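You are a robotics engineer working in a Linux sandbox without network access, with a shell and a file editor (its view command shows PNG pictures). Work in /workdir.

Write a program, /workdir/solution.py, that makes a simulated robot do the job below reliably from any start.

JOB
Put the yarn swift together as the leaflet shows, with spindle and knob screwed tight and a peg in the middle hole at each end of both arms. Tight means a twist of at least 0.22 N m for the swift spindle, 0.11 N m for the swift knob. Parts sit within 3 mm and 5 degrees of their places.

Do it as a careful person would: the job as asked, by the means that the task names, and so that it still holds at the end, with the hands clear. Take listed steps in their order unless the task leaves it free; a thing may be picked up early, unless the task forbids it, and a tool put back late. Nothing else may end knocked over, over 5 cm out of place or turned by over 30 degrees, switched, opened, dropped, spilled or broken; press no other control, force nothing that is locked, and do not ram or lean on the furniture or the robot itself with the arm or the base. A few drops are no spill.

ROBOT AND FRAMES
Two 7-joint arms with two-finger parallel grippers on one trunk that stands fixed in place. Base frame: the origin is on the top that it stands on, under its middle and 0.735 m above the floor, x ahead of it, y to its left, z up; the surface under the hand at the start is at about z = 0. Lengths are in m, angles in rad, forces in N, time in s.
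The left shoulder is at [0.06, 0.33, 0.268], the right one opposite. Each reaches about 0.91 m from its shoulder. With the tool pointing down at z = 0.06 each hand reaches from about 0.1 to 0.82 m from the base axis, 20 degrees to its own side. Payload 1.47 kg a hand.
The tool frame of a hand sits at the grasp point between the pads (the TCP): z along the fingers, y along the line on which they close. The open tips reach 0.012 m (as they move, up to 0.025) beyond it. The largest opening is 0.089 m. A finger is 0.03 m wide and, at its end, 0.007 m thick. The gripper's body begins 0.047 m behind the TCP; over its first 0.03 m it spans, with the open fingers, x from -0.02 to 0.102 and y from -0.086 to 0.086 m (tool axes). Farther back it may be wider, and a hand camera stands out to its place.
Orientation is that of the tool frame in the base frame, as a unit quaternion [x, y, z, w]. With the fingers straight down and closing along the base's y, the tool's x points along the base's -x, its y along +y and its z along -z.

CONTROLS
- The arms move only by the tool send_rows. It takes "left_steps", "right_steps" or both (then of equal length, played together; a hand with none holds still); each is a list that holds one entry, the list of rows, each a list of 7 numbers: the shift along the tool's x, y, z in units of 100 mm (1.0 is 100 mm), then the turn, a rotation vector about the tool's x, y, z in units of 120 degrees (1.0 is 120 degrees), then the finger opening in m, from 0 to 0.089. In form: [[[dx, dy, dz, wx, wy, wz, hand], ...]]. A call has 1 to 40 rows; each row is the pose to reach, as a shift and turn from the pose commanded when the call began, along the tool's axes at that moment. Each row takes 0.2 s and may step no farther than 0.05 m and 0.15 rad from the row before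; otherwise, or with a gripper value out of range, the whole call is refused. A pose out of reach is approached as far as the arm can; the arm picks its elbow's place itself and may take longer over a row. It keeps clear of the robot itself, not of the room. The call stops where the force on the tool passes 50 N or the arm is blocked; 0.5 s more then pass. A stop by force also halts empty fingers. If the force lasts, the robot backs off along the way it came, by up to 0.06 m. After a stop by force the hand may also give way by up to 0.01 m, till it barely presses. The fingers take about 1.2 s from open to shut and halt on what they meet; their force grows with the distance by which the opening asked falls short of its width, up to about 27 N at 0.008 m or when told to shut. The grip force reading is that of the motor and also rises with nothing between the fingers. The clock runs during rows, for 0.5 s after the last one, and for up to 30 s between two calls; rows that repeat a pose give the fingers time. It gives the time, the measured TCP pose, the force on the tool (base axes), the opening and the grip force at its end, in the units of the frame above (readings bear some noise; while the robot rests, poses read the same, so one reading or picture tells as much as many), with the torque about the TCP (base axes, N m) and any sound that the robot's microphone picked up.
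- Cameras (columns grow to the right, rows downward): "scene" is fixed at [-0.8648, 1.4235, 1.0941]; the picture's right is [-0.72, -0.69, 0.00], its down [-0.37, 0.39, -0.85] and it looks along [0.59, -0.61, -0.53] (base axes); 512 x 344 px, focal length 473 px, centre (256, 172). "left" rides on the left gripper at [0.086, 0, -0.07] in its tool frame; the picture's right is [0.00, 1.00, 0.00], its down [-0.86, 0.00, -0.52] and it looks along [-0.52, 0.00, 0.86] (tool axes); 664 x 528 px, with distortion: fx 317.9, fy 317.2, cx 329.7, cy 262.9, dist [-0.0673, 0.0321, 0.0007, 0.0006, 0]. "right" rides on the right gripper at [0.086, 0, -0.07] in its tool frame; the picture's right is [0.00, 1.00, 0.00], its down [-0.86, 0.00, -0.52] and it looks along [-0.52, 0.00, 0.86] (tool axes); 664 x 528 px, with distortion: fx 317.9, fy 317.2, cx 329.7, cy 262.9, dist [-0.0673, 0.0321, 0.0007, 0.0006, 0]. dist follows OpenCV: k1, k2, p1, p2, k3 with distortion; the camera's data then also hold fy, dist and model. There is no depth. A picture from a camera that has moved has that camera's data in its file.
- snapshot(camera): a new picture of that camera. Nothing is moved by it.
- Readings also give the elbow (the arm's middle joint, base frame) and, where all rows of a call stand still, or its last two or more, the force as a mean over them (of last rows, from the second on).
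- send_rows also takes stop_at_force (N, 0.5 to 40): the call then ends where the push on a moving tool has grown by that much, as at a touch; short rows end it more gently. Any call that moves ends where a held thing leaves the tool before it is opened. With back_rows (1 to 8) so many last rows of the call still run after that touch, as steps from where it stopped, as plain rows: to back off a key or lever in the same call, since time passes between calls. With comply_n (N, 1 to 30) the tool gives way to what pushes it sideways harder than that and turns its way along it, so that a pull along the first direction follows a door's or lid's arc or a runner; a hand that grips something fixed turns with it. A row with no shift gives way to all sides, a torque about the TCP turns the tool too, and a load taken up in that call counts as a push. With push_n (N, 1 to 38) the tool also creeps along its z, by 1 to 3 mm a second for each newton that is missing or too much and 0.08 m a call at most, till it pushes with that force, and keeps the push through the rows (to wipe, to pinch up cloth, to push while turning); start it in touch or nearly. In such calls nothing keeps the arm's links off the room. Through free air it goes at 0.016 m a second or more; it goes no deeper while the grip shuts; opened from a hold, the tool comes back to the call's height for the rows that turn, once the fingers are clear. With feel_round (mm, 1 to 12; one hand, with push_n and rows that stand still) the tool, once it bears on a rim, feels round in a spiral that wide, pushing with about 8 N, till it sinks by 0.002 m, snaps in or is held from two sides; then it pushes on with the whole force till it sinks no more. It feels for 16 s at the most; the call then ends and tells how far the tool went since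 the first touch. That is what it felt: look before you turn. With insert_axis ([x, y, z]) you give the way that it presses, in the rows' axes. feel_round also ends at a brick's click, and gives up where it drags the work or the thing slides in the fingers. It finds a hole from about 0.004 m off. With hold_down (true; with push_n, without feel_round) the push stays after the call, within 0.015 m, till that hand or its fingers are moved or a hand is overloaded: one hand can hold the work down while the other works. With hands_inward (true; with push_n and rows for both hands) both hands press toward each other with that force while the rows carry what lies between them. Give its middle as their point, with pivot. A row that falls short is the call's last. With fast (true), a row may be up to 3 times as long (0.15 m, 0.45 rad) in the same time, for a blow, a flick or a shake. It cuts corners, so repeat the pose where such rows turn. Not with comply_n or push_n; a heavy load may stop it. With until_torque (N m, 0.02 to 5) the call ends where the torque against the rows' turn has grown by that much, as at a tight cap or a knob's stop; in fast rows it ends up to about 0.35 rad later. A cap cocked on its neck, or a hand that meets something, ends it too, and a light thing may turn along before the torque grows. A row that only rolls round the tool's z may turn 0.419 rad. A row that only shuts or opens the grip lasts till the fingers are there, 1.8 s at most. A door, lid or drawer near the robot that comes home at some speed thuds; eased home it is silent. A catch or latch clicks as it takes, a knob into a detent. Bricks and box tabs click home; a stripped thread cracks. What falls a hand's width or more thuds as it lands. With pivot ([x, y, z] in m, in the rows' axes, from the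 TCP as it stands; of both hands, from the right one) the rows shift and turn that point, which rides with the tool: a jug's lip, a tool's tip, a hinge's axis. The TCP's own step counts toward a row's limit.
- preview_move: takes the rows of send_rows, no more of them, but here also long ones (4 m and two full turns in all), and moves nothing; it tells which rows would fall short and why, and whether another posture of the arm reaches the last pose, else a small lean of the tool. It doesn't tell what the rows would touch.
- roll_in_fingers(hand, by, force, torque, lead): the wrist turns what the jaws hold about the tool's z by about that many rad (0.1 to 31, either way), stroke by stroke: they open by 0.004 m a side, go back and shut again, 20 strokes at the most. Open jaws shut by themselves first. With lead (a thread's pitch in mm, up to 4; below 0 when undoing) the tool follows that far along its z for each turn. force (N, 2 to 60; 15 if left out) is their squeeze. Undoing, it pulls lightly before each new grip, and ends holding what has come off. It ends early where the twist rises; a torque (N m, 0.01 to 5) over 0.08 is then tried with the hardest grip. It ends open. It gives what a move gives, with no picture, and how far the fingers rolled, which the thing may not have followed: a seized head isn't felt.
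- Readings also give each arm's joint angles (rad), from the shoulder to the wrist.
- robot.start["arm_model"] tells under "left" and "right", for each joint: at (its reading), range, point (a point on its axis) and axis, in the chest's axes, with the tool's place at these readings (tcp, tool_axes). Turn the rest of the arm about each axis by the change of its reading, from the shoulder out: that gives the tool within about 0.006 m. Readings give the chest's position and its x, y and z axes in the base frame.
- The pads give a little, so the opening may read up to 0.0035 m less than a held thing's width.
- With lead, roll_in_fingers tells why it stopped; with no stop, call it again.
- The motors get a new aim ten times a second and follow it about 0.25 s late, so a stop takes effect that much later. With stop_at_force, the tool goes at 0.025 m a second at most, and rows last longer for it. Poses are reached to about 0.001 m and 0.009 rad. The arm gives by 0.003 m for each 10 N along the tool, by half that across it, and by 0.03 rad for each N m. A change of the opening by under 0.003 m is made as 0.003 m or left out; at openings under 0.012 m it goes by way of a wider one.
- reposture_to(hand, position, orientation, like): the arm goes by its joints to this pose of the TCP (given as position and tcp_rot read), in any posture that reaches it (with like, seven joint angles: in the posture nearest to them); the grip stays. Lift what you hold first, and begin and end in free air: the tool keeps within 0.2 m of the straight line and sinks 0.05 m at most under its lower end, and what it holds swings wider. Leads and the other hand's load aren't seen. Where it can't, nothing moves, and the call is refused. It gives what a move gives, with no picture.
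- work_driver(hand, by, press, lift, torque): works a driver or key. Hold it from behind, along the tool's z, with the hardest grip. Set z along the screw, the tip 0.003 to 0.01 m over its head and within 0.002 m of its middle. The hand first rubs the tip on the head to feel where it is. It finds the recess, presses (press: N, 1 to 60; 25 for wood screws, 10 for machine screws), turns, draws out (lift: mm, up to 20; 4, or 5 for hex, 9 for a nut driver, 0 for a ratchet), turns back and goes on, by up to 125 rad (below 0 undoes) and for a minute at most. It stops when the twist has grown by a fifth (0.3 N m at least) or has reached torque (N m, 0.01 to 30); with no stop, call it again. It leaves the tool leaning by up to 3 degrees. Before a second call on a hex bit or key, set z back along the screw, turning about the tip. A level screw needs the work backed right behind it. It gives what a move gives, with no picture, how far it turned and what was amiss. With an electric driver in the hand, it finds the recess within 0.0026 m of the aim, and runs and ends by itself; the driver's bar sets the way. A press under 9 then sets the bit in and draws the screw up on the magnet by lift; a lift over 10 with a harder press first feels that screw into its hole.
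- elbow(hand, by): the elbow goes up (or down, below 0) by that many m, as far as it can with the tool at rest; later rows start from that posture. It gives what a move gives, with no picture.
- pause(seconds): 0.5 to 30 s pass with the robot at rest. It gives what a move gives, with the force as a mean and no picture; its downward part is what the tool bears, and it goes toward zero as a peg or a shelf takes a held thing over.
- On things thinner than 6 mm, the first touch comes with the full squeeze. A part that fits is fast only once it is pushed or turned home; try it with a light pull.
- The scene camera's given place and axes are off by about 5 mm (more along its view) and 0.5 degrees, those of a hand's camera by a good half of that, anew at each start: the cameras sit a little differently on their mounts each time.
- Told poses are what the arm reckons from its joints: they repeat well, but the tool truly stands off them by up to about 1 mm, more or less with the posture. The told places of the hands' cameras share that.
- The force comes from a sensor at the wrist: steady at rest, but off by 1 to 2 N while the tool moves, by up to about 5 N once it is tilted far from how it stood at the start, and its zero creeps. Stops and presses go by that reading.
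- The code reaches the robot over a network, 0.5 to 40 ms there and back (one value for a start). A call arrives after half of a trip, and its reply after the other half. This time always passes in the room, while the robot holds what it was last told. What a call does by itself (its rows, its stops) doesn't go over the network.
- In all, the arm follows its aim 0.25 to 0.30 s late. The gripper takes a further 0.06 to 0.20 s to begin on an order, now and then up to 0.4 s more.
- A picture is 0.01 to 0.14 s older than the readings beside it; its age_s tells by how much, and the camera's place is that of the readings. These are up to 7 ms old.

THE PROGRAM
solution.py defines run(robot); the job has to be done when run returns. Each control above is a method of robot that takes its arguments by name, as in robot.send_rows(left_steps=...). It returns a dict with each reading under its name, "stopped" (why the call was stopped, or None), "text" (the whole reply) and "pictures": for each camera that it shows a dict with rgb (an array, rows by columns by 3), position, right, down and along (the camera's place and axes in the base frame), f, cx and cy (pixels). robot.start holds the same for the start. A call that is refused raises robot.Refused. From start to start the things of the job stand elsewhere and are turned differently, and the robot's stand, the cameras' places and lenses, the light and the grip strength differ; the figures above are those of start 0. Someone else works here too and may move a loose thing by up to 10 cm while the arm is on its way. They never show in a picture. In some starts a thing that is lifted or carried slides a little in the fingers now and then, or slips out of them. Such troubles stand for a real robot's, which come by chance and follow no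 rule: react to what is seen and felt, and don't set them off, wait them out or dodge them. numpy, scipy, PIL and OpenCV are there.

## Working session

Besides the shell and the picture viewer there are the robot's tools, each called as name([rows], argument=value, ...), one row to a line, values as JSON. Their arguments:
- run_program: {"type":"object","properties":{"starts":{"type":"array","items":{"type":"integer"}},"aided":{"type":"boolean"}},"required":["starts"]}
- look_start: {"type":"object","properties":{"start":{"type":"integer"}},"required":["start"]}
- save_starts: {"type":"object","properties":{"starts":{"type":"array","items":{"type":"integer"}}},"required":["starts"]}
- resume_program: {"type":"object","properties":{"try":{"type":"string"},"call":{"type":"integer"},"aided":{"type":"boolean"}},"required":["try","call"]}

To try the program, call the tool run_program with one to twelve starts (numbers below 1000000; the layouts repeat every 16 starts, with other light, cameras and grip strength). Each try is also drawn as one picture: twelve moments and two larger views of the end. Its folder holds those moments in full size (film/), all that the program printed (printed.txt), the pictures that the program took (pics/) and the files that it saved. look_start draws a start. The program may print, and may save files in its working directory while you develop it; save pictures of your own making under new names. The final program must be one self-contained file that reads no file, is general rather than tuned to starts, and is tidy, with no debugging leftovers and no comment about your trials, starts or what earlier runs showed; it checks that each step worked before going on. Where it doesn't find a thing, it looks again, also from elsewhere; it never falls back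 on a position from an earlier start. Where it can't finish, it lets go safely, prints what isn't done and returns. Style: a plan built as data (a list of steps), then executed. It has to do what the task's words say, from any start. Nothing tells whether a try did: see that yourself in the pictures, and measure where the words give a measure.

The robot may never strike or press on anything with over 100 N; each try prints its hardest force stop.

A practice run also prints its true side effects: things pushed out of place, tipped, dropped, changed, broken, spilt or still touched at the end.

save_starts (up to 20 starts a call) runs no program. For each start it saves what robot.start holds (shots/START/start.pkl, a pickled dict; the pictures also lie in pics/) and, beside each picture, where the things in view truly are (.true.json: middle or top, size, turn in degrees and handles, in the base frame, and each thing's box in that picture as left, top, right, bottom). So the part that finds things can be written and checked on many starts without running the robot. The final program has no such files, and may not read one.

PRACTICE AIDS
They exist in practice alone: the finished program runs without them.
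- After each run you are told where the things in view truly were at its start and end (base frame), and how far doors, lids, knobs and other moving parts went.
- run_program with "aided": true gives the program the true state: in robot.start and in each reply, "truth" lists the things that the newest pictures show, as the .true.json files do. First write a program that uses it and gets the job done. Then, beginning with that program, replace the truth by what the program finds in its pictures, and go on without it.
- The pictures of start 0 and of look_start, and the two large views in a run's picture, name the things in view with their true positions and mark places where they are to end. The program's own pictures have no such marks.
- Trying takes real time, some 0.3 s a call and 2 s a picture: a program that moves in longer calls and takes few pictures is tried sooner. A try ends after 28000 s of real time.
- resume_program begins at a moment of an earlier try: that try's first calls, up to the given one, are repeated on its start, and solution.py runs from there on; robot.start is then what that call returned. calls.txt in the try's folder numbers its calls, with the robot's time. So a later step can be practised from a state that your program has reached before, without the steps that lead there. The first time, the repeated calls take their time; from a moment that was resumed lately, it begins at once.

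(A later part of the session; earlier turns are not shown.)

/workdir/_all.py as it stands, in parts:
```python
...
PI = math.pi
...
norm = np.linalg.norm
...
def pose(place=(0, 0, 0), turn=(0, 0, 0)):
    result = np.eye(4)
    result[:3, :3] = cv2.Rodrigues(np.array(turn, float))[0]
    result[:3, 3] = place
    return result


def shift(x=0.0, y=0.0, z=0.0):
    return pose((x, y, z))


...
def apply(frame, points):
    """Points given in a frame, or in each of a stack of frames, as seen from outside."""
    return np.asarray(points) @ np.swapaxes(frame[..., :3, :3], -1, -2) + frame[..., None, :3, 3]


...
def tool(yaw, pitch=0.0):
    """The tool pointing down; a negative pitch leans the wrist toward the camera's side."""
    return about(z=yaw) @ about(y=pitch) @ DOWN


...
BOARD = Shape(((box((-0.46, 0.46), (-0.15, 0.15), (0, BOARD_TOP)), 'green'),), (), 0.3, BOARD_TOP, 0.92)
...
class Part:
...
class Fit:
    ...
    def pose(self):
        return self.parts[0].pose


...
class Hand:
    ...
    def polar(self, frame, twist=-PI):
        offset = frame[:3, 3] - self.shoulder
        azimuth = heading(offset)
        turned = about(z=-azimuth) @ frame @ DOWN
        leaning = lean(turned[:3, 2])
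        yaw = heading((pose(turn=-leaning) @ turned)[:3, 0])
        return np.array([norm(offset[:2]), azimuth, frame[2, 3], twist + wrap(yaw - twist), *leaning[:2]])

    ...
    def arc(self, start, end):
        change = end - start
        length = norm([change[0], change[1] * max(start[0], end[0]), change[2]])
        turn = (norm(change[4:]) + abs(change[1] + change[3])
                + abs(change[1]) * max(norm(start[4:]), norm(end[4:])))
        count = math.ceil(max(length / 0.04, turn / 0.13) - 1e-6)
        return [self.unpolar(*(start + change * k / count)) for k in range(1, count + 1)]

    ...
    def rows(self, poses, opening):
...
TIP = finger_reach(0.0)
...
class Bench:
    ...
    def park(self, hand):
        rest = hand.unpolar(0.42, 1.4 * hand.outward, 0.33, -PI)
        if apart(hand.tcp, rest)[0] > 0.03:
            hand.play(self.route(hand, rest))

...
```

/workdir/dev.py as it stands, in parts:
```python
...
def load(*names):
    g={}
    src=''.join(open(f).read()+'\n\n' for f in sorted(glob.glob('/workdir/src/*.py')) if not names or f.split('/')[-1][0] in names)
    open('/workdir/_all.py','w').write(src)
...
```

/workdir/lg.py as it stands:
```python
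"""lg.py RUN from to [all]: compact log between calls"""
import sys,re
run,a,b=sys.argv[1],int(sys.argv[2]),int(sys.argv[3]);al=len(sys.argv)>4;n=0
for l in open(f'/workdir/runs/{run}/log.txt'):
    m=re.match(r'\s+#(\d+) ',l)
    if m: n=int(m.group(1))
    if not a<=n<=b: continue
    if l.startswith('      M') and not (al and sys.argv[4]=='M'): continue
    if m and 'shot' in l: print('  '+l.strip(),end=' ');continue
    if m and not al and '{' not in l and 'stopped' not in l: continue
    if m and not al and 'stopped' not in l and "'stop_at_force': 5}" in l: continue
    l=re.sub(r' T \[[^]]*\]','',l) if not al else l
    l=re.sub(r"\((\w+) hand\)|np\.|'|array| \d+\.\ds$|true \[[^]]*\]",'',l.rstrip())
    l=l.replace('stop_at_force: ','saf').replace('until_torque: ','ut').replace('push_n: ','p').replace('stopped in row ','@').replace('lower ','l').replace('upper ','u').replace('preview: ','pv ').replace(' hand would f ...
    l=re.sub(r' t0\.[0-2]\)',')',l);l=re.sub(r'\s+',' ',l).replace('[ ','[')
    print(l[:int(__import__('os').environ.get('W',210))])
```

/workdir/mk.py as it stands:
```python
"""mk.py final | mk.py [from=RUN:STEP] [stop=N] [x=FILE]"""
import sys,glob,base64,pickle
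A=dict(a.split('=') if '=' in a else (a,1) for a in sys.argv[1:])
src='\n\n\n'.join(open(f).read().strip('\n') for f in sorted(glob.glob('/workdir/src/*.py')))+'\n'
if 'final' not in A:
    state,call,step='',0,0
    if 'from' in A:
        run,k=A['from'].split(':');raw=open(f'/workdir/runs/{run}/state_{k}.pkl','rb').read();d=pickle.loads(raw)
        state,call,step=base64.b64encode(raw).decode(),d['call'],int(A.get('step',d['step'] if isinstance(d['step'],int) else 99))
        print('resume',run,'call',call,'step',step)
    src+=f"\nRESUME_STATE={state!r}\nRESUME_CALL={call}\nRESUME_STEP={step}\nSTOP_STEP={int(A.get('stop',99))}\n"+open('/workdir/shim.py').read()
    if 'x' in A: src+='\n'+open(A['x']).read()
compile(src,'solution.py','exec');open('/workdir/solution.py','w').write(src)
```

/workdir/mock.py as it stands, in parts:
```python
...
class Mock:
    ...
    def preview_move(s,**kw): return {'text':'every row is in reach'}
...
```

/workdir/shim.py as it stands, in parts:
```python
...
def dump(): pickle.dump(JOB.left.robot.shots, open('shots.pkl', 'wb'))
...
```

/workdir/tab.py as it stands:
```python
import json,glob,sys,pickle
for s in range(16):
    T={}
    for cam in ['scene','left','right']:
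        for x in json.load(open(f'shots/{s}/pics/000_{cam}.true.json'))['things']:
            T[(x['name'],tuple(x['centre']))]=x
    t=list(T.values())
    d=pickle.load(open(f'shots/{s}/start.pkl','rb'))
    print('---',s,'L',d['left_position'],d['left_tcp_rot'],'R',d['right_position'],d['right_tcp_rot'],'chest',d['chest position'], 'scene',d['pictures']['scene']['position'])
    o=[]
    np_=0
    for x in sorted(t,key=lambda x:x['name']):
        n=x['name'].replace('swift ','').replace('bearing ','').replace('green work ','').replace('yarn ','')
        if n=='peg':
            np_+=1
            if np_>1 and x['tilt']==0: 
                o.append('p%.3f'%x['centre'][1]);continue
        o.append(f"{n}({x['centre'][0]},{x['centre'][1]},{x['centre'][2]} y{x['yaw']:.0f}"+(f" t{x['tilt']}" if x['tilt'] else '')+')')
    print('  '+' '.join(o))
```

```bash
cd /workdir && W=170 python lg.py 018_start8 318 420 all | grep -v "0.341 -0\|0.341, -0" | cut -c1-170
```

```text
 #319 694s send l n3 [340.1 -160.6 156.1] w37.6 F [0.3 -0.4 -0.4] T [0.06 0.04 -0.01]
 #320 697s send l n13 {saf5} [340.2 -159.9 106.9] w37.6 F [0.5 -0.7 -0.7] T [0.1 0.08 0. ]
  #321 shot 1 left  #322 699s send l n1 [340.2 -160.1 107.3] w19.1 F [0.6 -0.6 -0.4] T [0.09 0.07 -0.01]
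 close_on (peg 1, sh0.84, (340.4 -160.1 27.2 y0.2), err [-0.6 -0.1 -0.1] y-90 t0, grip, (0.4 0.1 80.1 y-60.4 t179.7))
 #323 701s send l n7 [340. -160.4 126.7] w19.1 F [0.4 -0.6 -0.6] T [0.09 0.07 -0.01]
 #325 706s send l n22 [348. 220.9 205.3] w19.1 F [0.2 -0.9 -0.6] T [0.13 0.04 -0.01]
 #326 707s send l n4 [334.1 243.4 206.4] w19.1 F [0.7 -0.4 -0.5] T [0.06 0.11 -0.01]
  #327 shot 2 left  #328 711s send l n15 [333.8 243.3 187.1] w19.1 F [0.6 -1. -0.3] T [0.15 0.1 -0.01]
  #329 shot 3 left  T swift arm [0.344, 0.099, 0.072] -86.0 0
 T swift arm [0.344, 0.1, 0.072] 5.0 180
 T swift peg [0.333, 0.243, 0.141] -86.0 1
 sight_load (sh0.81, grip, (1.1 0.1 80.0 y-60.4 t178.8), err [0.8 0.1 0.9] y-86 t1)
 arm sh0.80 (345.9 100.5 63.4 y94.4) holes [[334.7, 245.1, 81.5], [357.1, -44.0, 81.4]]
 arm sh0.88 (344.3 99.9 63.5 y94.2) holes [[333.8, 244.5, 81.5], [354.9, -44.8, 81.4]]
 arm sh0.93 (345.0 98.8 65.1 y94.2) holes [[334.2, 243.4, 83.5], [355.7, -45.8, 82.8]]
 arm sh0.88 (344.3 99.9 63.5 y94.2) holes [[333.8, 244.5, 81.5], [354.9, -44.8, 81.4]]
goal (334.2 244.0 161.5 y-56.2 t178.8) free [0.6 -1. -0.3]
 #330 714s send l n3 [334.5 244.1 181.1] w19.1 F [0.5 -0.9 -0.3] T [0.12 0.08 0. ]
 #331 715s send l n2 [334.3 243.7 179.1] w19.1 F [0.5 -0.9 -0.4] T [0.12 0.08 -0.01]
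 #332 716s send l n2 [334.5 243.8 177.8] w19.1 F [0.7 -1. -0.6] T [0.14 0.1 -0.01]
 #333 717s send l n2 [334.4 243.6 176.8] w19.1 F [0.2 -1. -0.3] T [0.13 0.03 -0.01]
 #334 718s send l n2 [334.6 243.6 174.4] w19.1 F [0.6 -0.7 -0.3] T [0.1 0.09 -0.01]
 #335 719s send l n2 [334.5 243.5 173.3] w19.1 F [0.6 -0.7 -0.4] T [0.09 0.1 0. ]
 #336 720s send l n2 [334.5 243.8 172.2] w19.1 F [0.2 -1. -0.4] T [0.14 0.04 -0.01]
 #337 721s send l n2 [334.6 243.6 170. ] w19.1 F [0.5 -0.5 -0.5] T [0.07 0.09 -0.01]
  #338 shot 4 left  T swift arm [0.344, 0.099, 0.072] -86.0 0
 T swift arm [0.344, 0.1, 0.072] 5.0 180
 #339 722s send l n2 [334.6 243.8 168.9] w19.1 F [0.8 -0.6 -0.6] T [0.09 0.12 -0.01]
 #340 723s send l n2 [334.4 243.6 167.8] w19.1 F [0.7 -0.4 -0.8] T [0.06 0.12 -0.01]
 #341 724s send l n2 [334.4 243.6 165.4] w19.1 F [0.8 -0.9 -0.7] T [0.12 0.14 0. ]
 #342 725s send l n2 [334.5 243.6 164.3] w19.1 F [0.5 -0.8 -0.6] T [0.12 0.08 -0.01]
 #343 726s send l n2 [334.4 244.2 163.1] w19.1 F [0.6 -1. -0.5] T [0.04 0.08 -0.01]
 #344 727s send l n2 [334.2 244.3 161.6] w19.1 F [0.9 -0.7 -0.4] T [0.06 0.14 -0.01]
  #345 shot 5 left  T swift arm [0.344, 0.1, 0.072] -86.0 0
 T swift arm [0.344, 0.1, 0.072] 5.0 180
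 #346 728s send l n2 [334.4 244.4 159.7] w19.1 F [0.5 -1.1 -0.2] T [0.19 0.07 -0.01]
 #347 729s send l n2 [334.3 244.3 158.6] w19.1 F [0.3 -0.7 -0.1] T [0.1 0.05 -0.01]
 #348 730s send l n2 [334.3 244. 156.7] w19.1 F [0.6 -0.6 0.4] T [0.07 0.08 -0.01]
  #349 shot 6 left  T uswift foot [0.344, 0.1, 0.02] -176.0 0
 T swift arm [0.344, 0.1, 0.072] -86.0 3
 T swift arm [0.344, 0.1, 0.072] 5.0 177
 T swift peg [0.333, 0.244, 0.11] -86.0 1
 T lswift foot [0.344, 0.1, 0.02] -86.0 0
 #350 731s send l n3 [334.1 244.1 161.3] w19.1 F [0. -1. -0.1] T [0.13 0.02 -0.01]
 #351 732s send l n1 [334.1 244.1 161.2] w32.8 F [0. -0.8 -0.1] T [0.11 0. -0.01]
 #352 734s send l n5 [334.6 243.7 211.5] w32.8 F [0.5 -0.4 -0.4] T [0.07 0.07 -0.01]
  #353 shot 7 left  T uswift foot [0.344, 0.1, 0.02] -176.0 0
 T swift arm [0.344, 0.099, 0.072] -86.0 0
 T swift arm [0.344, 0.099, 0.072] 5.0 180
 T swift peg [0.333, 0.244, 0.115] -86.0 0
 T lswift foot [0.344, 0.1, 0.02] -86.0 0
 #354 740s send l n22 [130.4 743.2 331.1] w32.8 F [0.5 -0.6 -0.6] T [0.09 0.08 -0.01]
 choose_grasp (peg 2, right, [0.291, 0.259, 0.107, -3.139, 0.0, 0.0], 0.038, True_)
 #356 746s send r n22 [341.9 -255.7 157.2] w88.9 F [0.3 -0.4 0.7] T [0.04 0.03 -0.02]
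 #357 747s send r n1 [341.9 -255.7 157.2] w37.6 F [0.3 -0.3 0.6] T [0.04 0.04 -0.01]
  #358 shot 8 right  locate (peg 2, q0.98, (341.6 -255.9 27.0 y0.6), err [0.6 0.1 -0.2] y-90 t0)
 choose_grasp (peg 2, right, [0.291, 0.257, 0.107, -3.137, 0.0, 0.0], 0.038, True_)
 #360 749s send r n3 [341.9 -255.7 157.2] w37.6 F [0.3 -0.4 0.5] T [0.06 0.03 -0.02]
 #361 752s send r n13 {saf5} [342.1 -256.2 106.9] w37.6 F [0.6 0. 0.7] T [-0.01 0.08 -0.02]
  #362 shot 9 right  #363 754s send r n1 [342. -256.2 107. ] w19.6 F [0.5 0.1 0.8] T [0. 0.07 -0.01]
 close_on (peg 2, sh0.87, (341.9 -256.0 27.0 y0.6), err [0.9 -0. -0.3] y-90 t0, grip, (-0.1 0.0 80.0 y14.3 t179.9))
 #364 756s send r n7 [342.6 -255.6 127.1] w19.6 F [0.6 -0.1 0.3] T [0. 0.08 -0.02]
 #366 760s send r n17 [354.8 -44.5 206.1] w19.6 F [0.1 0.2 0.3] T [-0.04 0.02 -0.03]
  #367 shot 10 right  #368 764s send r n15 [354.6 -44.8 186.1] w19.6 F [0.6 0.1 0.7] T [-0.02 0.09 -0.01]
  #369 shot 11 right  T swift arm [0.344, 0.099, 0.072] -86.0 0
 T swift arm [0.344, 0.099, 0.072] 5.0 180
 T swift peg [0.333, 0.244, 0.115] -86.0 0
 T swift peg [0.353, -0.045, 0.141] -87.0 0
 sight_load (sh0.87, grip, (0.0 0.2 79.9 y14.3 t179.7), err [1.6 0.3 -0.1] y-87 t0)
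 arm sh0.88 (345.2 98.8 63.5 y94.2) holes [[334.6, 243.4, 81.6], [355.7, -45.9, 81.5]]
 arm sh0.86 (344.5 99.3 63.5 y94.5) holes [[333.1, 243.9, 81.5], [355.8, -45.2, 81.5]]
 arm sh0.86 (344.4 99.0 63.5 y94.5) holes [[333.0, 243.6, 81.4], [355.8, -45.6, 81.6]]
 arm sh0.86 (344.5 99.3 63.5 y94.5) holes [[333.1, 243.9, 81.5], [355.8, -45.2, 81.5]]
goal (356.2 -45.1 161.4 y18.8 t179.7) free [0.6 0.1 0.7]
 #370 766s send r n3 [357.7 -62.3 181.7] w19.6 F [0.2 -0.3 0.1] T [0.04 0.03 -0.02]
 #371 767s send r n2 [357.7 -62.3 179.7] w19.6 F [0. 0.1 0. ] T [-0.02 0. -0.02]
 #372 768s send r n2 [357.6 -62.3 178.5] w19.6 F [0.4 0.3 0.3] T [-0.06 0.06 -0.02]
 #373 769s send r n2 [357.6 -62.3 177.2] w19.6 F [0.5 0. 0.5] T [-0.02 0.07 -0.01]
 #374 770s send r n2 [357.7 -62.4 176.4] w19.6 F [0.5 -0.1 0.7] T [0.04 0.07 -0.01]
 #375 771s send r n2 [357.7 -62.2 175.1] w19.6 F [0.4 0. 0.4] T [0.03 0.05 -0.02]
 #376 772s send r n2 [357.7 -62.3 174.4] w19.6 F [0.7 -0.3 0.8] T [0.07 0.08 -0.02]
 #377 773s send r n2 [357.6 -62.1 173.3] w19.6 F [0.7 0. 0.9] T [0.03 0.1 -0.03]
 #378 774s send r n2 [357.6 -62.2 172.3] w19.6 F [0.6 0.2 0.8] T [0. 0.07 -0.02]
 #379 775s send r n2 [357.3 -62.2 171.3] w19.6 F [0.4 0.2 0.8] T [0.01 0.05 -0.02]
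 #380 776s send r n2 [357.5 -62.4 170.4] w19.6 F [0.1 0.3 0.6] T [0. 0.01 -0.02]
 #381 777s send r n2 [357.4 -62.4 169.3] w19.6 F [0.2 0.4 0.9] T [-0.02 0.02 -0.02]
 #382 778s send r n2 [357.3 -62.2 168.2] w19.6 F [0.4 -0.1 0.7] T [0.06 0.05 -0.01]
 #383 779s send r n2 [357.4 -62.1 167.4] w19.6 F [0.3 -0.1 1.4] T [0.02 0.03 -0.01]
 #384 780s send r n2 [357.4 -62.1 166.9] w19.6 F [0.4 0.1 1.9] T [-0.04 0.05 -0.01]
 #385 781s send r n2 [357.5 -62.3 166.8] w19.6 F [0.2 0.1 2.8] T [-0.06 0.04 -0.01]
  #386 shot 12 right  T uswift foot [0.344, 0.1, 0.02] -176.0 0
 T swift arm [0.344, 0.099, 0.073] -86.0 4
 T swift arm [0.343, 0.1, 0.073] 5.0 176
 T lswift foot [0.344, 0.1, 0.02] -86.0 0
 #387 782s send r n3 [357.6 -62.5 181.7] w19.6 F [0.7 -0.2 -0.2] T [0.03 0.09 -0.03]
  #388 shot 13 right  arm sh0.91 (344.2 100.0 63.6 y94.1) holes [[334.0, 244.6, 81.6], [354.5, -44.6, 81.7]]
 T uswift foot [0.344, 0.1, 0.02] -176.0 0
 T swift arm [0.344, 0.1, 0.072] -86.0 0
 T swift arm [0.343, 0.1, 0.072] 4.0 180
 T lswift foot [0.344, 0.1, 0.02] -86.0 0
 #389 783s send r n3 [354.7 -44.6 181.6] w19.6 F [0.2 -0.4 0.2] T [0.05 0.03 -0.02]
 #390 784s send r n2 [354.8 -44.6 179.1] w19.6 F [0.3 -0.1 0.3] T [0. 0.05 -0.03]
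 #391 785s send r n2 [355. -44.4 178.1] w19.6 F [0.3 0. 0.1] T [-0.01 0.04 -0.02]
 #392 786s send r n2 [355.2 -44.4 176.8] w19.6 F [0.8 0.1 0.1] T [-0.02 0.12 -0.02]
 #393 787s send r n2 [354.9 -44.4 175.4] w19.6 F [0.6 0.2 0.4] T [-0.04 0.08 -0.02]
 #394 788s send r n2 [354.9 -44.5 173.7] w19.6 F [0.7 0.1 0.2] T [-0.03 0.09 -0.02]
 #395 789s send r n2 [354.9 -44.6 172.7] w19.6 F [0.7 0.1 0.6] T [-0.02 0.1 -0.02]
 #396 790s send r n2 [354.9 -44.5 170.6] w19.6 F [0.7 -0.2 0.6] T [0.03 0.1 -0.02]
  #397 shot 14 right  T swift arm [0.344, 0.1, 0.072] -86.0 0
 T swift arm [0.343, 0.1, 0.072] 4.0 180
 #398 791s send r n2 [354.8 -44.3 169.3] w19.6 F [0.7 -0.2 0.3] T [0.02 0.11 -0.02]
 #399 792s send r n2 [355.1 -44.2 167.2] w19.6 F [0.3 -0.1 0.3] T [0. 0.04 -0.03]
 #400 793s send r n2 [354.9 -44.2 166.2] w19.6 F [0.7 -0.2 0.6] T [0.02 0.09 -0.03]
 #401 794s send r n2 [354.8 -44.2 164.9] w19.6 F [0.5 -0.2 0.4] T [0.01 0.07 -0.02]
 #402 795s send r n2 [355. -44.1 162.8] w19.6 F [0.6 -0.2 0.5] T [0.01 0.08 -0.03]
 #403 796s send r n2 [355. -44.3 161.6] w19.6 F [0.5 -0.4 0.2] T [0.04 0.08 -0.02]
  #404 shot 15 right  T swift arm [0.344, 0.1, 0.072] -86.0 0
 T swift arm [0.343, 0.1, 0.072] 4.0 180
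 #405 797s send r n2 [355. -44.3 159.9] w19.6 F [0.4 -0.3 0.6] T [0.07 0.04 -0.02]
 #406 798s send r n2 [354.9 -44.3 158.7] w19.6 F [0.6 -0.5 0.4] T [0.07 0.05 -0.01]
 #407 799s send r n2 [355. -44.3 156.8] w19.6 F [0.5 -0.2 0.6] T [-0.02 0.04 -0.01]
  #408 shot 16 right  T uswift foot [0.344, 0.1, 0.02] -176.0 0
 T swift arm [0.344, 0.1, 0.072] -86.0 2
 T swift arm [0.343, 0.1, 0.072] 4.0 178
 T swift peg [0.334, 0.243, 0.12] -86.0 2
 T swift peg [0.353, -0.045, 0.112] -86.0 0
 T lswift foot [0.344, 0.1, 0.02] -86.0 0
 #409 800s send r n3 [354.8 -44.4 161.8] w19.1 F [0.1 0.1 0.4] T [-0.04 -0.03 -0.03]
 #410 801s send r n1 [354.8 -44.4 161.8] w32.8 F [0. 0.1 0.5] T [-0.02 0. -0.03]
 #411 802s send r n5 [355.6 -44.6 211.6] w32.8 F [0.3 0. 0.7] T [-0.02 0.04 -0.03]
  #412 shot 17 right  T uswift foot [0.344, 0.099, 0.02] -176.0 0
 T swift arm [0.344, 0.099, 0.072] -86.0 0
 T swift arm [0.344, 0.099, 0.072] 3.0 180
 T swift peg [0.335, 0.244, 0.115] -97.0 0
 T swift peg [0.354, -0.045, 0.115] -84.0 0
 T lswift foot [0.345, 0.099, 0.02] -86.0 0
```

```bash
cd /workdir && python tab.py; python - <<'E'
import pickle,numpy as np
np.set_printoptions(precision=3,suppress=True)
s=pickle.load(open('/workdir/shots/15/start.pkl','rb'))
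m=s['arm_model']
for side in m:
    print(side, {k:v for k,v in m[side].items() if k!='joints'} if isinstance(m[side],dict) else '')
    for j in m[side]['joints']: print('  ',j)
E
grep -h "preview:" runs/017_start{15,12,3}/log.txt | sed 's/[0-9.]\+/N/g' | sort | uniq -c | sort -rn | head
```

```text
--- 0 L [0.0839, 0.7299, 0.328] [0.0, 1.0, 0.0, 0.001] R [0.4614, 0.0355, 0.269] [0.0, 1.0, 0.0, 0.0] chest [0.0001, 0.0001, 0.2679] scene [-0.8648  1.4235  1.0941]
  ring(0.094,0.521,0.004 y94) ring(0.038,0.538,0.004 y-152) board(0.29,0.2,0.014 y-90) lower foot(0.29,0.2,0.02 y-90) arm(0.394,0.492,0.018 y-84) arm(0.405,-0.045,0.018 y-90 t180) knob(0.232,-0.086,0.021 y-77) peg(0.29,-0.06,0.062 y-90) p-0.108 p-0.156 p-0.204 spindle(0.211,0.286,0.026 y-87 t90) upper foot(0.28,0.614,0.019 y-106 t1) leaflet(0.569,0.268,0.133 y-90)
--- 1 L [0.4628, 0.0034, 0.332] [0.0, 1.0, 0.0, 0.0] R [0.2476, -0.6837, 0.3482] [0.0, 1.0, 0.0, 0.0] chest [0.0001, -0.0, 0.2679] scene [-0.2971 -0.732   1.3333]
  ring(0.245,0.327,0.013 y41) ring(0.178,0.334,0.009 y-132 t21) board(0.34,-0.05,0.014 y-90) lower foot(0.34,-0.05,0.02 y-90) arm(0.455,0.195,0.018 y-90) arm(0.455,-0.295,0.018 y-90 t180) knob(0.244,-0.331,0.021 y-78) peg(0.34,-0.31,0.062 y-90) p-0.358 p-0.406 p-0.454 spindle(0.214,0.096,0.026 y-78 t90) upper foot(0.35,0.376,0.019 y65 t1) leaflet(0.616,-0.146,0.133 y-92)
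--- 2 L [0.4153, 0.3868, 0.326] [0.0, 1.0, 0.001, 0.0] R [0.5018, -0.0046, 0.333] [0.0, 1.0, 0.0, 0.0] chest [0.0, 0.0, 0.268] scene [-0.0124  0.9704  0.8629]
  ring(0.158,0.517,0.013 y-175) ring(0.037,0.532,0.004 y64) board(0.29,0.2,0.014 y-90) lower foot(0.29,0.2,0.02 y-90) arm(0.363,0.5,0.018 y-82) arm(0.405,-0.045,0.018 y-90 t180) peg(0.29,-0.06,0.062 y-90) p-0.108 p-0.156 p-0.204 spindle(0.265,0.505,0.026 y170 t90) upper foot(0.192,0.233,0.02 y-88) leaflet(0.564,0.216,0.133 y-92)
--- 3 L [0.5211, 0.0067, 0.295] [0.0, 1.0, 0.001, 0.001] R [0.3957, -0.3813, 0.3072] [0.0, 1.0, 0.0, 0.0] chest [0.0001, 0.0, 0.268] scene [-0.1131 -0.3083  1.4865]
  ring(0.199,0.237,0.013 y-158) ring(0.185,0.288,0.011 y-176 t31) board(0.34,-0.05,0.014 y-90) lower foot(0.34,-0.05,0.02 y-90) arm(0.455,0.195,0.018 y-90) arm(0.455,-0.295,0.018 y-90 t180) knob(0.26,-0.351,0.021 y46) peg(0.34,-0.31,0.062 y-90) p-0.358 p-0.406 p-0.454 spindle(0.28,0.114,0.026 y-1 t90) upper foot(0.298,0.387,0.018 y-85 t1) leaflet(0.61,-0.085,0.133 y-88)
--- 4 L [0.3819, 0.0869, 0.3459] [-0.001, 1.0, 0.0, 0.0] R [0.4891, -0.3428, 0.2525] [0.0, 1.0, 0.0, 0.001] chest [0.0001, -0.0, 0.268] scene [-0.0017  0.1488  1.1361]
  ring(0.172,0.353,0.004 y-43) board(0.34,0.05,0.014 y-90) lower foot(0.34,0.05,0.02 y-90) arm(0.455,0.295,0.018 y-90) arm(0.455,-0.195,0.018 y-90 t180) knob(0.232,-0.228,0.021 y-117) peg(0.34,-0.21,0.062 y-90) p-0.258 p-0.306 p-0.354 spindle(0.194,0.178,0.026 y-160 t90) upper foot(0.401,0.27,0.02 y-89) leaflet(0.612,0.068,0.133 y-87)
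--- 5 L [0.4623, 0.0218, 0.322] [-0.001, 1.0, 0.0, 0.001] R [0.3609, -0.2899, 0.3533] [0.0, 1.0, 0.0, 0.0] chest [0.0001, 0.0, 0.268] scene [-0.002  -0.9564  0.3889]
  ring(0.259,0.365,0.013 y-84) board(0.34,-0.05,0.014 y-90) lower foot(0.34,-0.05,0.02 y-90) arm(0.426,0.245,0.018 y-85) arm(0.455,-0.295,0.018 y-90 t180) knob(0.245,-0.35,0.021 y-90) peg(0.34,-0.31,0.062 y-90) p-0.358 p-0.406 p-0.454 upper foot(0.355,0.25,0.02 y-90) leaflet(0.608,-0.044,0.133 y-90)
--- 6 L [0.4312, 0.1685, 0.2602] [0.0, 1.0, 0.0, 0.0] R [0.3525, -0.1705, 0.3573] [0.0, 1.0, 0.0, 0.0] chest [0.0001, -0.0001, 0.2678] scene [-0.131   0.0058  1.072 ]
  ring(0.156,0.381,0.004 y-168) ring(0.246,0.382,0.013 y-127) board(0.34,0.05,0.014 y-90) lower foot(0.34,0.05,0.02 y-90) arm(0.455,0.295,0.018 y-90) arm(0.455,-0.195,0.018 y-90 t180) knob(0.227,-0.245,0.021 y-35) peg(0.34,-0.21,0.062 y-90) p-0.258 p-0.306 p-0.354 spindle(0.253,0.245,0.026 y-29 t90) upper foot(0.298,0.448,0.02 y-2) leaflet(0.612,0.031,0.133 y-89)
--- 7 L [0.4309, 0.169, 0.2805] [0.0, 1.0, 0.0, 0.0] R [0.36, -0.1541, 0.3302] [0.0, 1.0, 0.0, 0.0] chest [0.0, 0.0001, 0.2679] scene [-1.1000e-03 -8.4700e-02  1.1739e+00]
  ring(0.159,0.334,0.013 y66) ring(0.146,0.493,0.013 y48) board(0.29,0.05,0.014 y-90) lower foot(0.29,0.05,0.02 y-90) arm(0.405,0.295,0.018 y-90) arm(0.405,-0.195,0.018 y-90 t180) knob(0.195,-0.25,0.021 y-90) peg(0.29,-0.21,0.062 y-90) p-0.258 p-0.306 p-0.354 spindle(0.187,0.142,0.026 y-40 t90) upper foot(0.322,0.454,0.019 y-99 t1) leaflet(0.56,0.05,0.133 y-90)
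--- 8 L [0.4159, 0.2807, 0.2588] [0.001, 1.0, 0.002, -0.001] R [0.3713, -0.1251, 0.3273] [0.0, 1.0, 0.0, 0.0] chest [-0.0, 0.0001, 0.268] scene [-0.0532  0.8719  0.7404]
  ring(0.111,0.545,0.004 y-33) ring(0.226,0.554,0.013 y-36) board(0.34,0.1,0.014 y-90) lower foot(0.34,0.1,0.02 y-90) arm(0.455,0.345,0.018 y-90) arm(0.455,-0.145,0.018 y-90 t180) knob(0.245,-0.2,0.021 y-90) peg(0.34,-0.16,0.062 y-90) p-0.208 p-0.256 p-0.304 spindle(0.268,0.196,0.026 y-7 t90) upper foot(0.358,0.443,0.02 y113) leaflet(0.609,0.208,0.133 y-91)
--- 9 L [0.3393, 0.196, 0.341] [-0.001, 1.0, -0.001, 0.0] R [0.4807, -0.1193, 0.257] [0.0, 1.0, 0.0, 0.001] chest [0.0002, 0.0001, 0.268] scene [ 0.0589 -0.0172  1.1755]
  ring(0.187,0.552,0.012 y65 t39) board(0.34,0.1,0.014 y-90) lower foot(0.34,0.1,0.02 y-90) arm(0.455,0.345,0.018 y-90) arm(0.455,-0.145,0.018 y-90 t180) knob(0.205,-0.187,0.021 y47) peg(0.34,-0.16,0.062 y-90) p-0.208 p-0.256 p-0.304 spindle(0.21,0.281,0.026 y82 t90) upper foot(0.303,0.525,0.019 y-63 t1) leaflet(0.623,0.064,0.133 y-90)
--- 10 L [0.4276, 0.177, 0.2752] [0.001, 1.0, 0.001, 0.0] R [0.3763, -0.1069, 0.3148] [0.0, 1.0, 0.0, 0.0] chest [0.0001, -0.0, 0.268] scene [-0.0851  0.367   1.4661]
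  ring(0.21,0.528,0.013 y50) board(0.34,0.15,0.014 y-90) lower foot(0.34,0.15,0.02 y-90) arm(0.455,0.395,0.018 y-90) arm(0.455,-0.095,0.018 y-90 t180) knob(0.275,-0.147,0.021 y-113) peg(0.34,-0.11,0.062 y-90) p-0.158 p-0.206 p-0.254 spindle(0.304,0.42,0.026 y-45 t90) upper foot(0.251,0.202,0.02 y90) leaflet(0.614,0.145,0.133 y-91)
--- 11 L [0.4112, 0.3401, 0.2794] [0.0, 1.0, -0.001, 0.0] R [0.5125, -0.0288, 0.3284] [-0.001, 1.0, 0.0, 0.001] chest [-0.0002, -0.0, 0.2679] scene [-0.3012 -1.2437  1.0734]
  board(0.34,0.15,0.014 y-90) lower foot(0.34,0.15,0.02 y-90) arm(0.455,0.395,0.018 y-90) arm(0.455,-0.095,0.018 y-90 t180) knob(0.245,-0.15,0.021 y-90) peg(0.34,-0.11,0.062 y-90) p-0.158 p-0.206 p-0.254 spindle(0.288,0.228,0.026 y-4 t90) upper foot(0.348,0.569,0.019 y103 t1) leaflet(0.605,0.133,0.133 y-90)
--- 12 L [0.4618, -0.0136, 0.2704] [0.001, 1.0, 0.001, -0.002] R [0.38, -0.536, 0.3587] [0.0, 1.0, 0.0, 0.001] chest [-0.0001, 0.0001, 0.268] scene [ 0.0282 -0.4621  1.1455]
  ring(0.175,0.173,0.008 y-121 t18) ring(0.127,0.239,0.004 y-175) board(0.34,-0.15,0.014 y-90) lower foot(0.34,-0.15,0.02 y-90) arm(0.43,0.209,0.018 y98) arm(0.455,-0.395,0.018 y-90 t180) knob(0.18,-0.432,0.017 y-91 t27) peg(0.34,-0.41,0.062 y-90) p-0.458 p-0.506 p-0.554 spindle(0.293,0.193,0.026 y8 t90) upper foot(0.214,-0.04,0.019 y130 t1) leaflet(0.614,-0.172,0.133 y-89)
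--- 13 L [0.4635, 0.0057, 0.3327] [-0.001, 1.0, 0.0, 0.0] R [0.3608, -0.4331, 0.3286] [0.0, 1.0, 0.001, 0.001] chest [0.0, -0.0001, 0.268] scene [-0.377  -0.9015  1.5748]
  ring(0.208,0.328,0.013 y88) board(0.29,0.0,0.014 y-90) lower foot(0.29,0.0,0.02 y-90) arm(0.351,0.326,0.018 y-90) arm(0.405,-0.245,0.018 y-90 t180) knob(0.195,-0.3,0.021 y-90) peg(0.29,-0.26,0.062 y-90) p-0.308 p-0.356 p-0.404 spindle(0.264,0.323,0.026 y-95 t90) leaflet(0.562,0.025,0.133 y-93)
--- 14 L [0.3302, 0.2111, 0.3594] [0.0, 1.0, 0.0, 0.0] R [0.3759, -0.1077, 0.3515] [-0.001, 1.0, 0.0, 0.0] chest [-0.0002, -0.0001, 0.2682] scene [-0.2525 -0.2502  1.0121]
  ring(0.205,0.59,0.013 y75) board(0.34,0.15,0.014 y-90) lower foot(0.34,0.15,0.02 y-90) arm(0.455,0.395,0.018 y-90) arm(0.455,-0.095,0.018 y-90 t180) knob(0.245,-0.15,0.021 y-90) peg(0.34,-0.11,0.062 y-90) p-0.158 p-0.206 p-0.254 spindle(0.187,0.254,0.017 y-10 t90) upper foot(0.31,0.451,0.02 y142) leaflet(0.613,0.168,0.133 y-91)
--- 15 L [0.505, 0.0156, 0.2786] [-0.001, 1.0, 0.0, 0.0] R [0.3835, -0.4134, 0.3403] [0.0, 1.0, 0.002, -0.001] chest [0.0001, 0.0001, 0.2679] scene [0.0121 0.0037 1.1249]
  ring(0.059,0.249,0.004 y169) ring(0.24,0.366,0.013 y83) board(0.34,-0.05,0.014 y-90) lower foot(0.34,-0.05,0.02 y-90) arm(0.455,0.195,0.018 y-90) arm(0.455,-0.295,0.018 y-90 t180) knob(0.298,-0.361,0.021 y79) peg(0.34,-0.31,0.062 y-90) p-0.358 p-0.406 p-0.454 spindle(0.233,-0.01,0.026 y3 t90) upper foot(0.354,0.211,0.02 y-73) leaflet(0.608,-0.074,0.133 y-90)
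left {'at': [0.25011, 0.25028, 0.42115, 1.60535, -0.10489, 1.30847, -2.45411], 'range': [[-3.05433, 3.05433], [-2.02458, 2.05949], [-3.05433, 3.05433], [-0.05236, 3.15905], [-3.05433, 3.05433], [-1.65806, 3.10669], [-3.05433, 3.05433]], 'point': [[0.06, 0.33, 0.0], [0.06, 0.33, 0.0], [0.1303, 0.312, 0.2839], [0.17, 0.2798, 0.272], [0.4464, 0.0636, 0.2577], [0.4464, 0.0636, 0.2577], [0.5051, 0.0154, 0.1607]], 'axis': [[0.0, 0.0, -1.0], [0.2474, 0.9689, 0.0], [-0.24, 0.0613, -0.9688], [0.6096, 0.7862, -0.1013], [-0.7468, 0.6124, 0.2593], [0.6341, 0.7733, -0.0002], [0.0001, 0.0002, 1.0]], 'slides': [False, False, False, False, False, False, False], 'tcp': [0.5051, 0.0154, 0.0109], 'tool_axes': [[-1.0, -0.0006, 0.0001], [-0.0006, 1.0, -0.0002], [-0.0001, -0.0002, -1.0]]}
     67       preview: right hand would fall short: row N, N (row N: the arm would meet the other arm; short by N m and N rad; no clear posture reaches the last pose from here; it do
     24       preview: left hand would fall short: row N (row N: the arm would meet the robot's body; short by N m and N rad; another posture of the arm reaches the last pose)
     16       preview: right hand would fall short: row N, N (row N: the arm would meet the other arm; short by N m and N rad; no clear posture reaches the last pose from here; it does
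     15       preview: right hand would fall short: row N, N, N, N, N, N (row N: the arm would meet the other arm; short by N m and N rad; no clear posture reaches the last pose 
     11       preview: right hand would fall short: row N, N, N, N, N, N (row N: the arm would meet the other arm; short by N m and N rad; another posture of the arm reaches the 
     10       preview: left hand would fall short: row N, N, N (row N: the arm would meet the robot's body; short by N m and N rad; another posture of the arm reaches the last pose)
      9       preview: right hand would fall short: row N, N, N, N, N, N, N, N, N, N, N, N, N (row N: the arm would meet the other arm; short by N m and N rad; no clear po
      9       preview: right hand would fall short: row N, N, N, N (row N: the arm would meet the other arm; short by N m and N rad; another posture of the arm reaches the last pos
      9       preview: right hand would fall short: row N, N (row N: the arm would meet the other arm; short by N m and N rad; another posture of the arm reaches the last pose)
      7       preview: right hand would fall short: row N, N, N, N, N, N (row N: the arm would meet the other arm; short by N m and N rad; another posture of the arm reaches the laTraceback (most recent call last):
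  File "<stdin>", line 7, in <module>
KeyError: 'joints'
```

```bash
cd /workdir && cat > x19.py <<'E'
def experiment(J):
    R = J.left.robot._r
    J.scene.board = Part('board', BOARD, pose((0.34, -0.05, 0), (0, 0, -PI / 2)))
    for h in J.hands: J.park(h)
    out = []; t0 = time.time()
    for x, y in ((0.059, 0.249), (0.127, 0.239), (0.199, 0.237), (0.156, 0.381), (0.112, 0.441), (0.21, 0.286)):
        for h in J.hands:
            for yaw in np.arange(12) * PI / 6:
                for pitch in (0, -0.25, 0.25, -0.45, 0.45, -0.65, 0.65):
                    tcp = pose((x, y, 0.004)) @ tool(yaw, pitch) @ shift(0, 0, 0.003 - TIP)
                    wrist = apply(tcp, [(0, 0, -0.3)])[0]
                    if norm((wrist - J.left.shoulder)[:2]) < 0.13 or norm(wrist - h.shoulder) > 0.76: continue
                    start, end = h.polar(h.aim, h.twist), h.polar(tcp)
                    mid = end.copy(); mid[0] = max(mid[0], 0.3); mid[2] = 0.2
                    if h is J.right: mid = h.polar(shift(0.12, -0.05, 0.1) @ tcp, end[3])
                    up = end.copy(); up[2] += 0.05
                    poses = h.arc(start, mid)[::-4][::-1] + h.arc(mid, up)[::-2][::-1] + [tcp]
                    t1 = time.time()
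                    try: text = R.preview_move(**h.rows(poses, 0.048))['text']
                    except R.Refused as e: text = 'refused ' + str(e)
                    out.append((x, y, h.side, yaw, pitch, end, wrist, len(poses), text, time.time() - t1))
                    pickle.dump(out, open('pv.pkl', 'wb'))
                    if time.time() - t0 > 1500: return
E
python mk.py stop=0 x=x19.py
```

```text
(no output)
```

run_program(starts=[15], aided=true)

```text
start 15: the program ran to its end; ended at 37 s after 559 calls; force stops 0; side effects: none; picture: runs/019_start15/film.png
truly, at the start (base frame, m): upper swift foot middle [0.354, 0.211, 0.02], turned -73.0 degrees; bearing ring middle [0.059, 0.249, 0.004], turned 169.0 degrees; bearing ring middle [0.24, 0.366, 0.013], turned 83.0 degrees; swift arm middle [0.455, 0.195, 0.018], turned -90.0 degrees; swift arm middle [0.455, -0.295, 0.018], turned -90.0 degrees; swift peg middle [0.34, -0.31, 0.062], turned -90.0 degrees; swift peg middle [0.34, -0.358, 0.062], turned -90.0 degrees; swift peg middle [0.34, -0.406, 0.062], turned -90.0 degrees; swift peg middle [0.34, -0.454, 0.062], turned -90.0 degrees; swift spindle middle [0.233, -0.01, 0.026], turned 3.0 degrees; swift knob middle [0.298, -0.361, 0.021], turned 79.0 degrees; yarn swift leaflet middle [0.608, -0.074, 0.133], turned -90.0 degrees; lower swift foot middle [0.34, -0.05, 0.02], turned -90.0 degrees; green work board middle [0.34, -0.05, 0.014], turned -90.0 degrees
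truly, at the end (base frame, m): upper swift foot middle [0.354, 0.211, 0.02], turned -73.0 degrees; bearing ring middle [0.059, 0.249, 0.004], turned 169.0 degrees; bearing ring middle [0.24, 0.366, 0.013], turned 83.0 degrees; swift arm middle [0.455, 0.195, 0.018], turned -90.0 degrees; swift arm middle [0.455, -0.295, 0.018], turned -90.0 degrees; swift peg middle [0.34, -0.31, 0.062], turned -90.0 degrees; swift peg middle [0.34, -0.358, 0.062], turned -90.0 degrees; swift peg middle [0.34, -0.406, 0.062], turned -90.0 degrees; swift peg middle [0.34, -0.454, 0.062], turned -90.0 degrees; swift spindle middle [0.233, -0.01, 0.026], turned 3.0 degrees; swift knob middle [0.298, -0.361, 0.021], turned 79.0 degrees
calls 3 shots 0 sim 13 cpu 6
```

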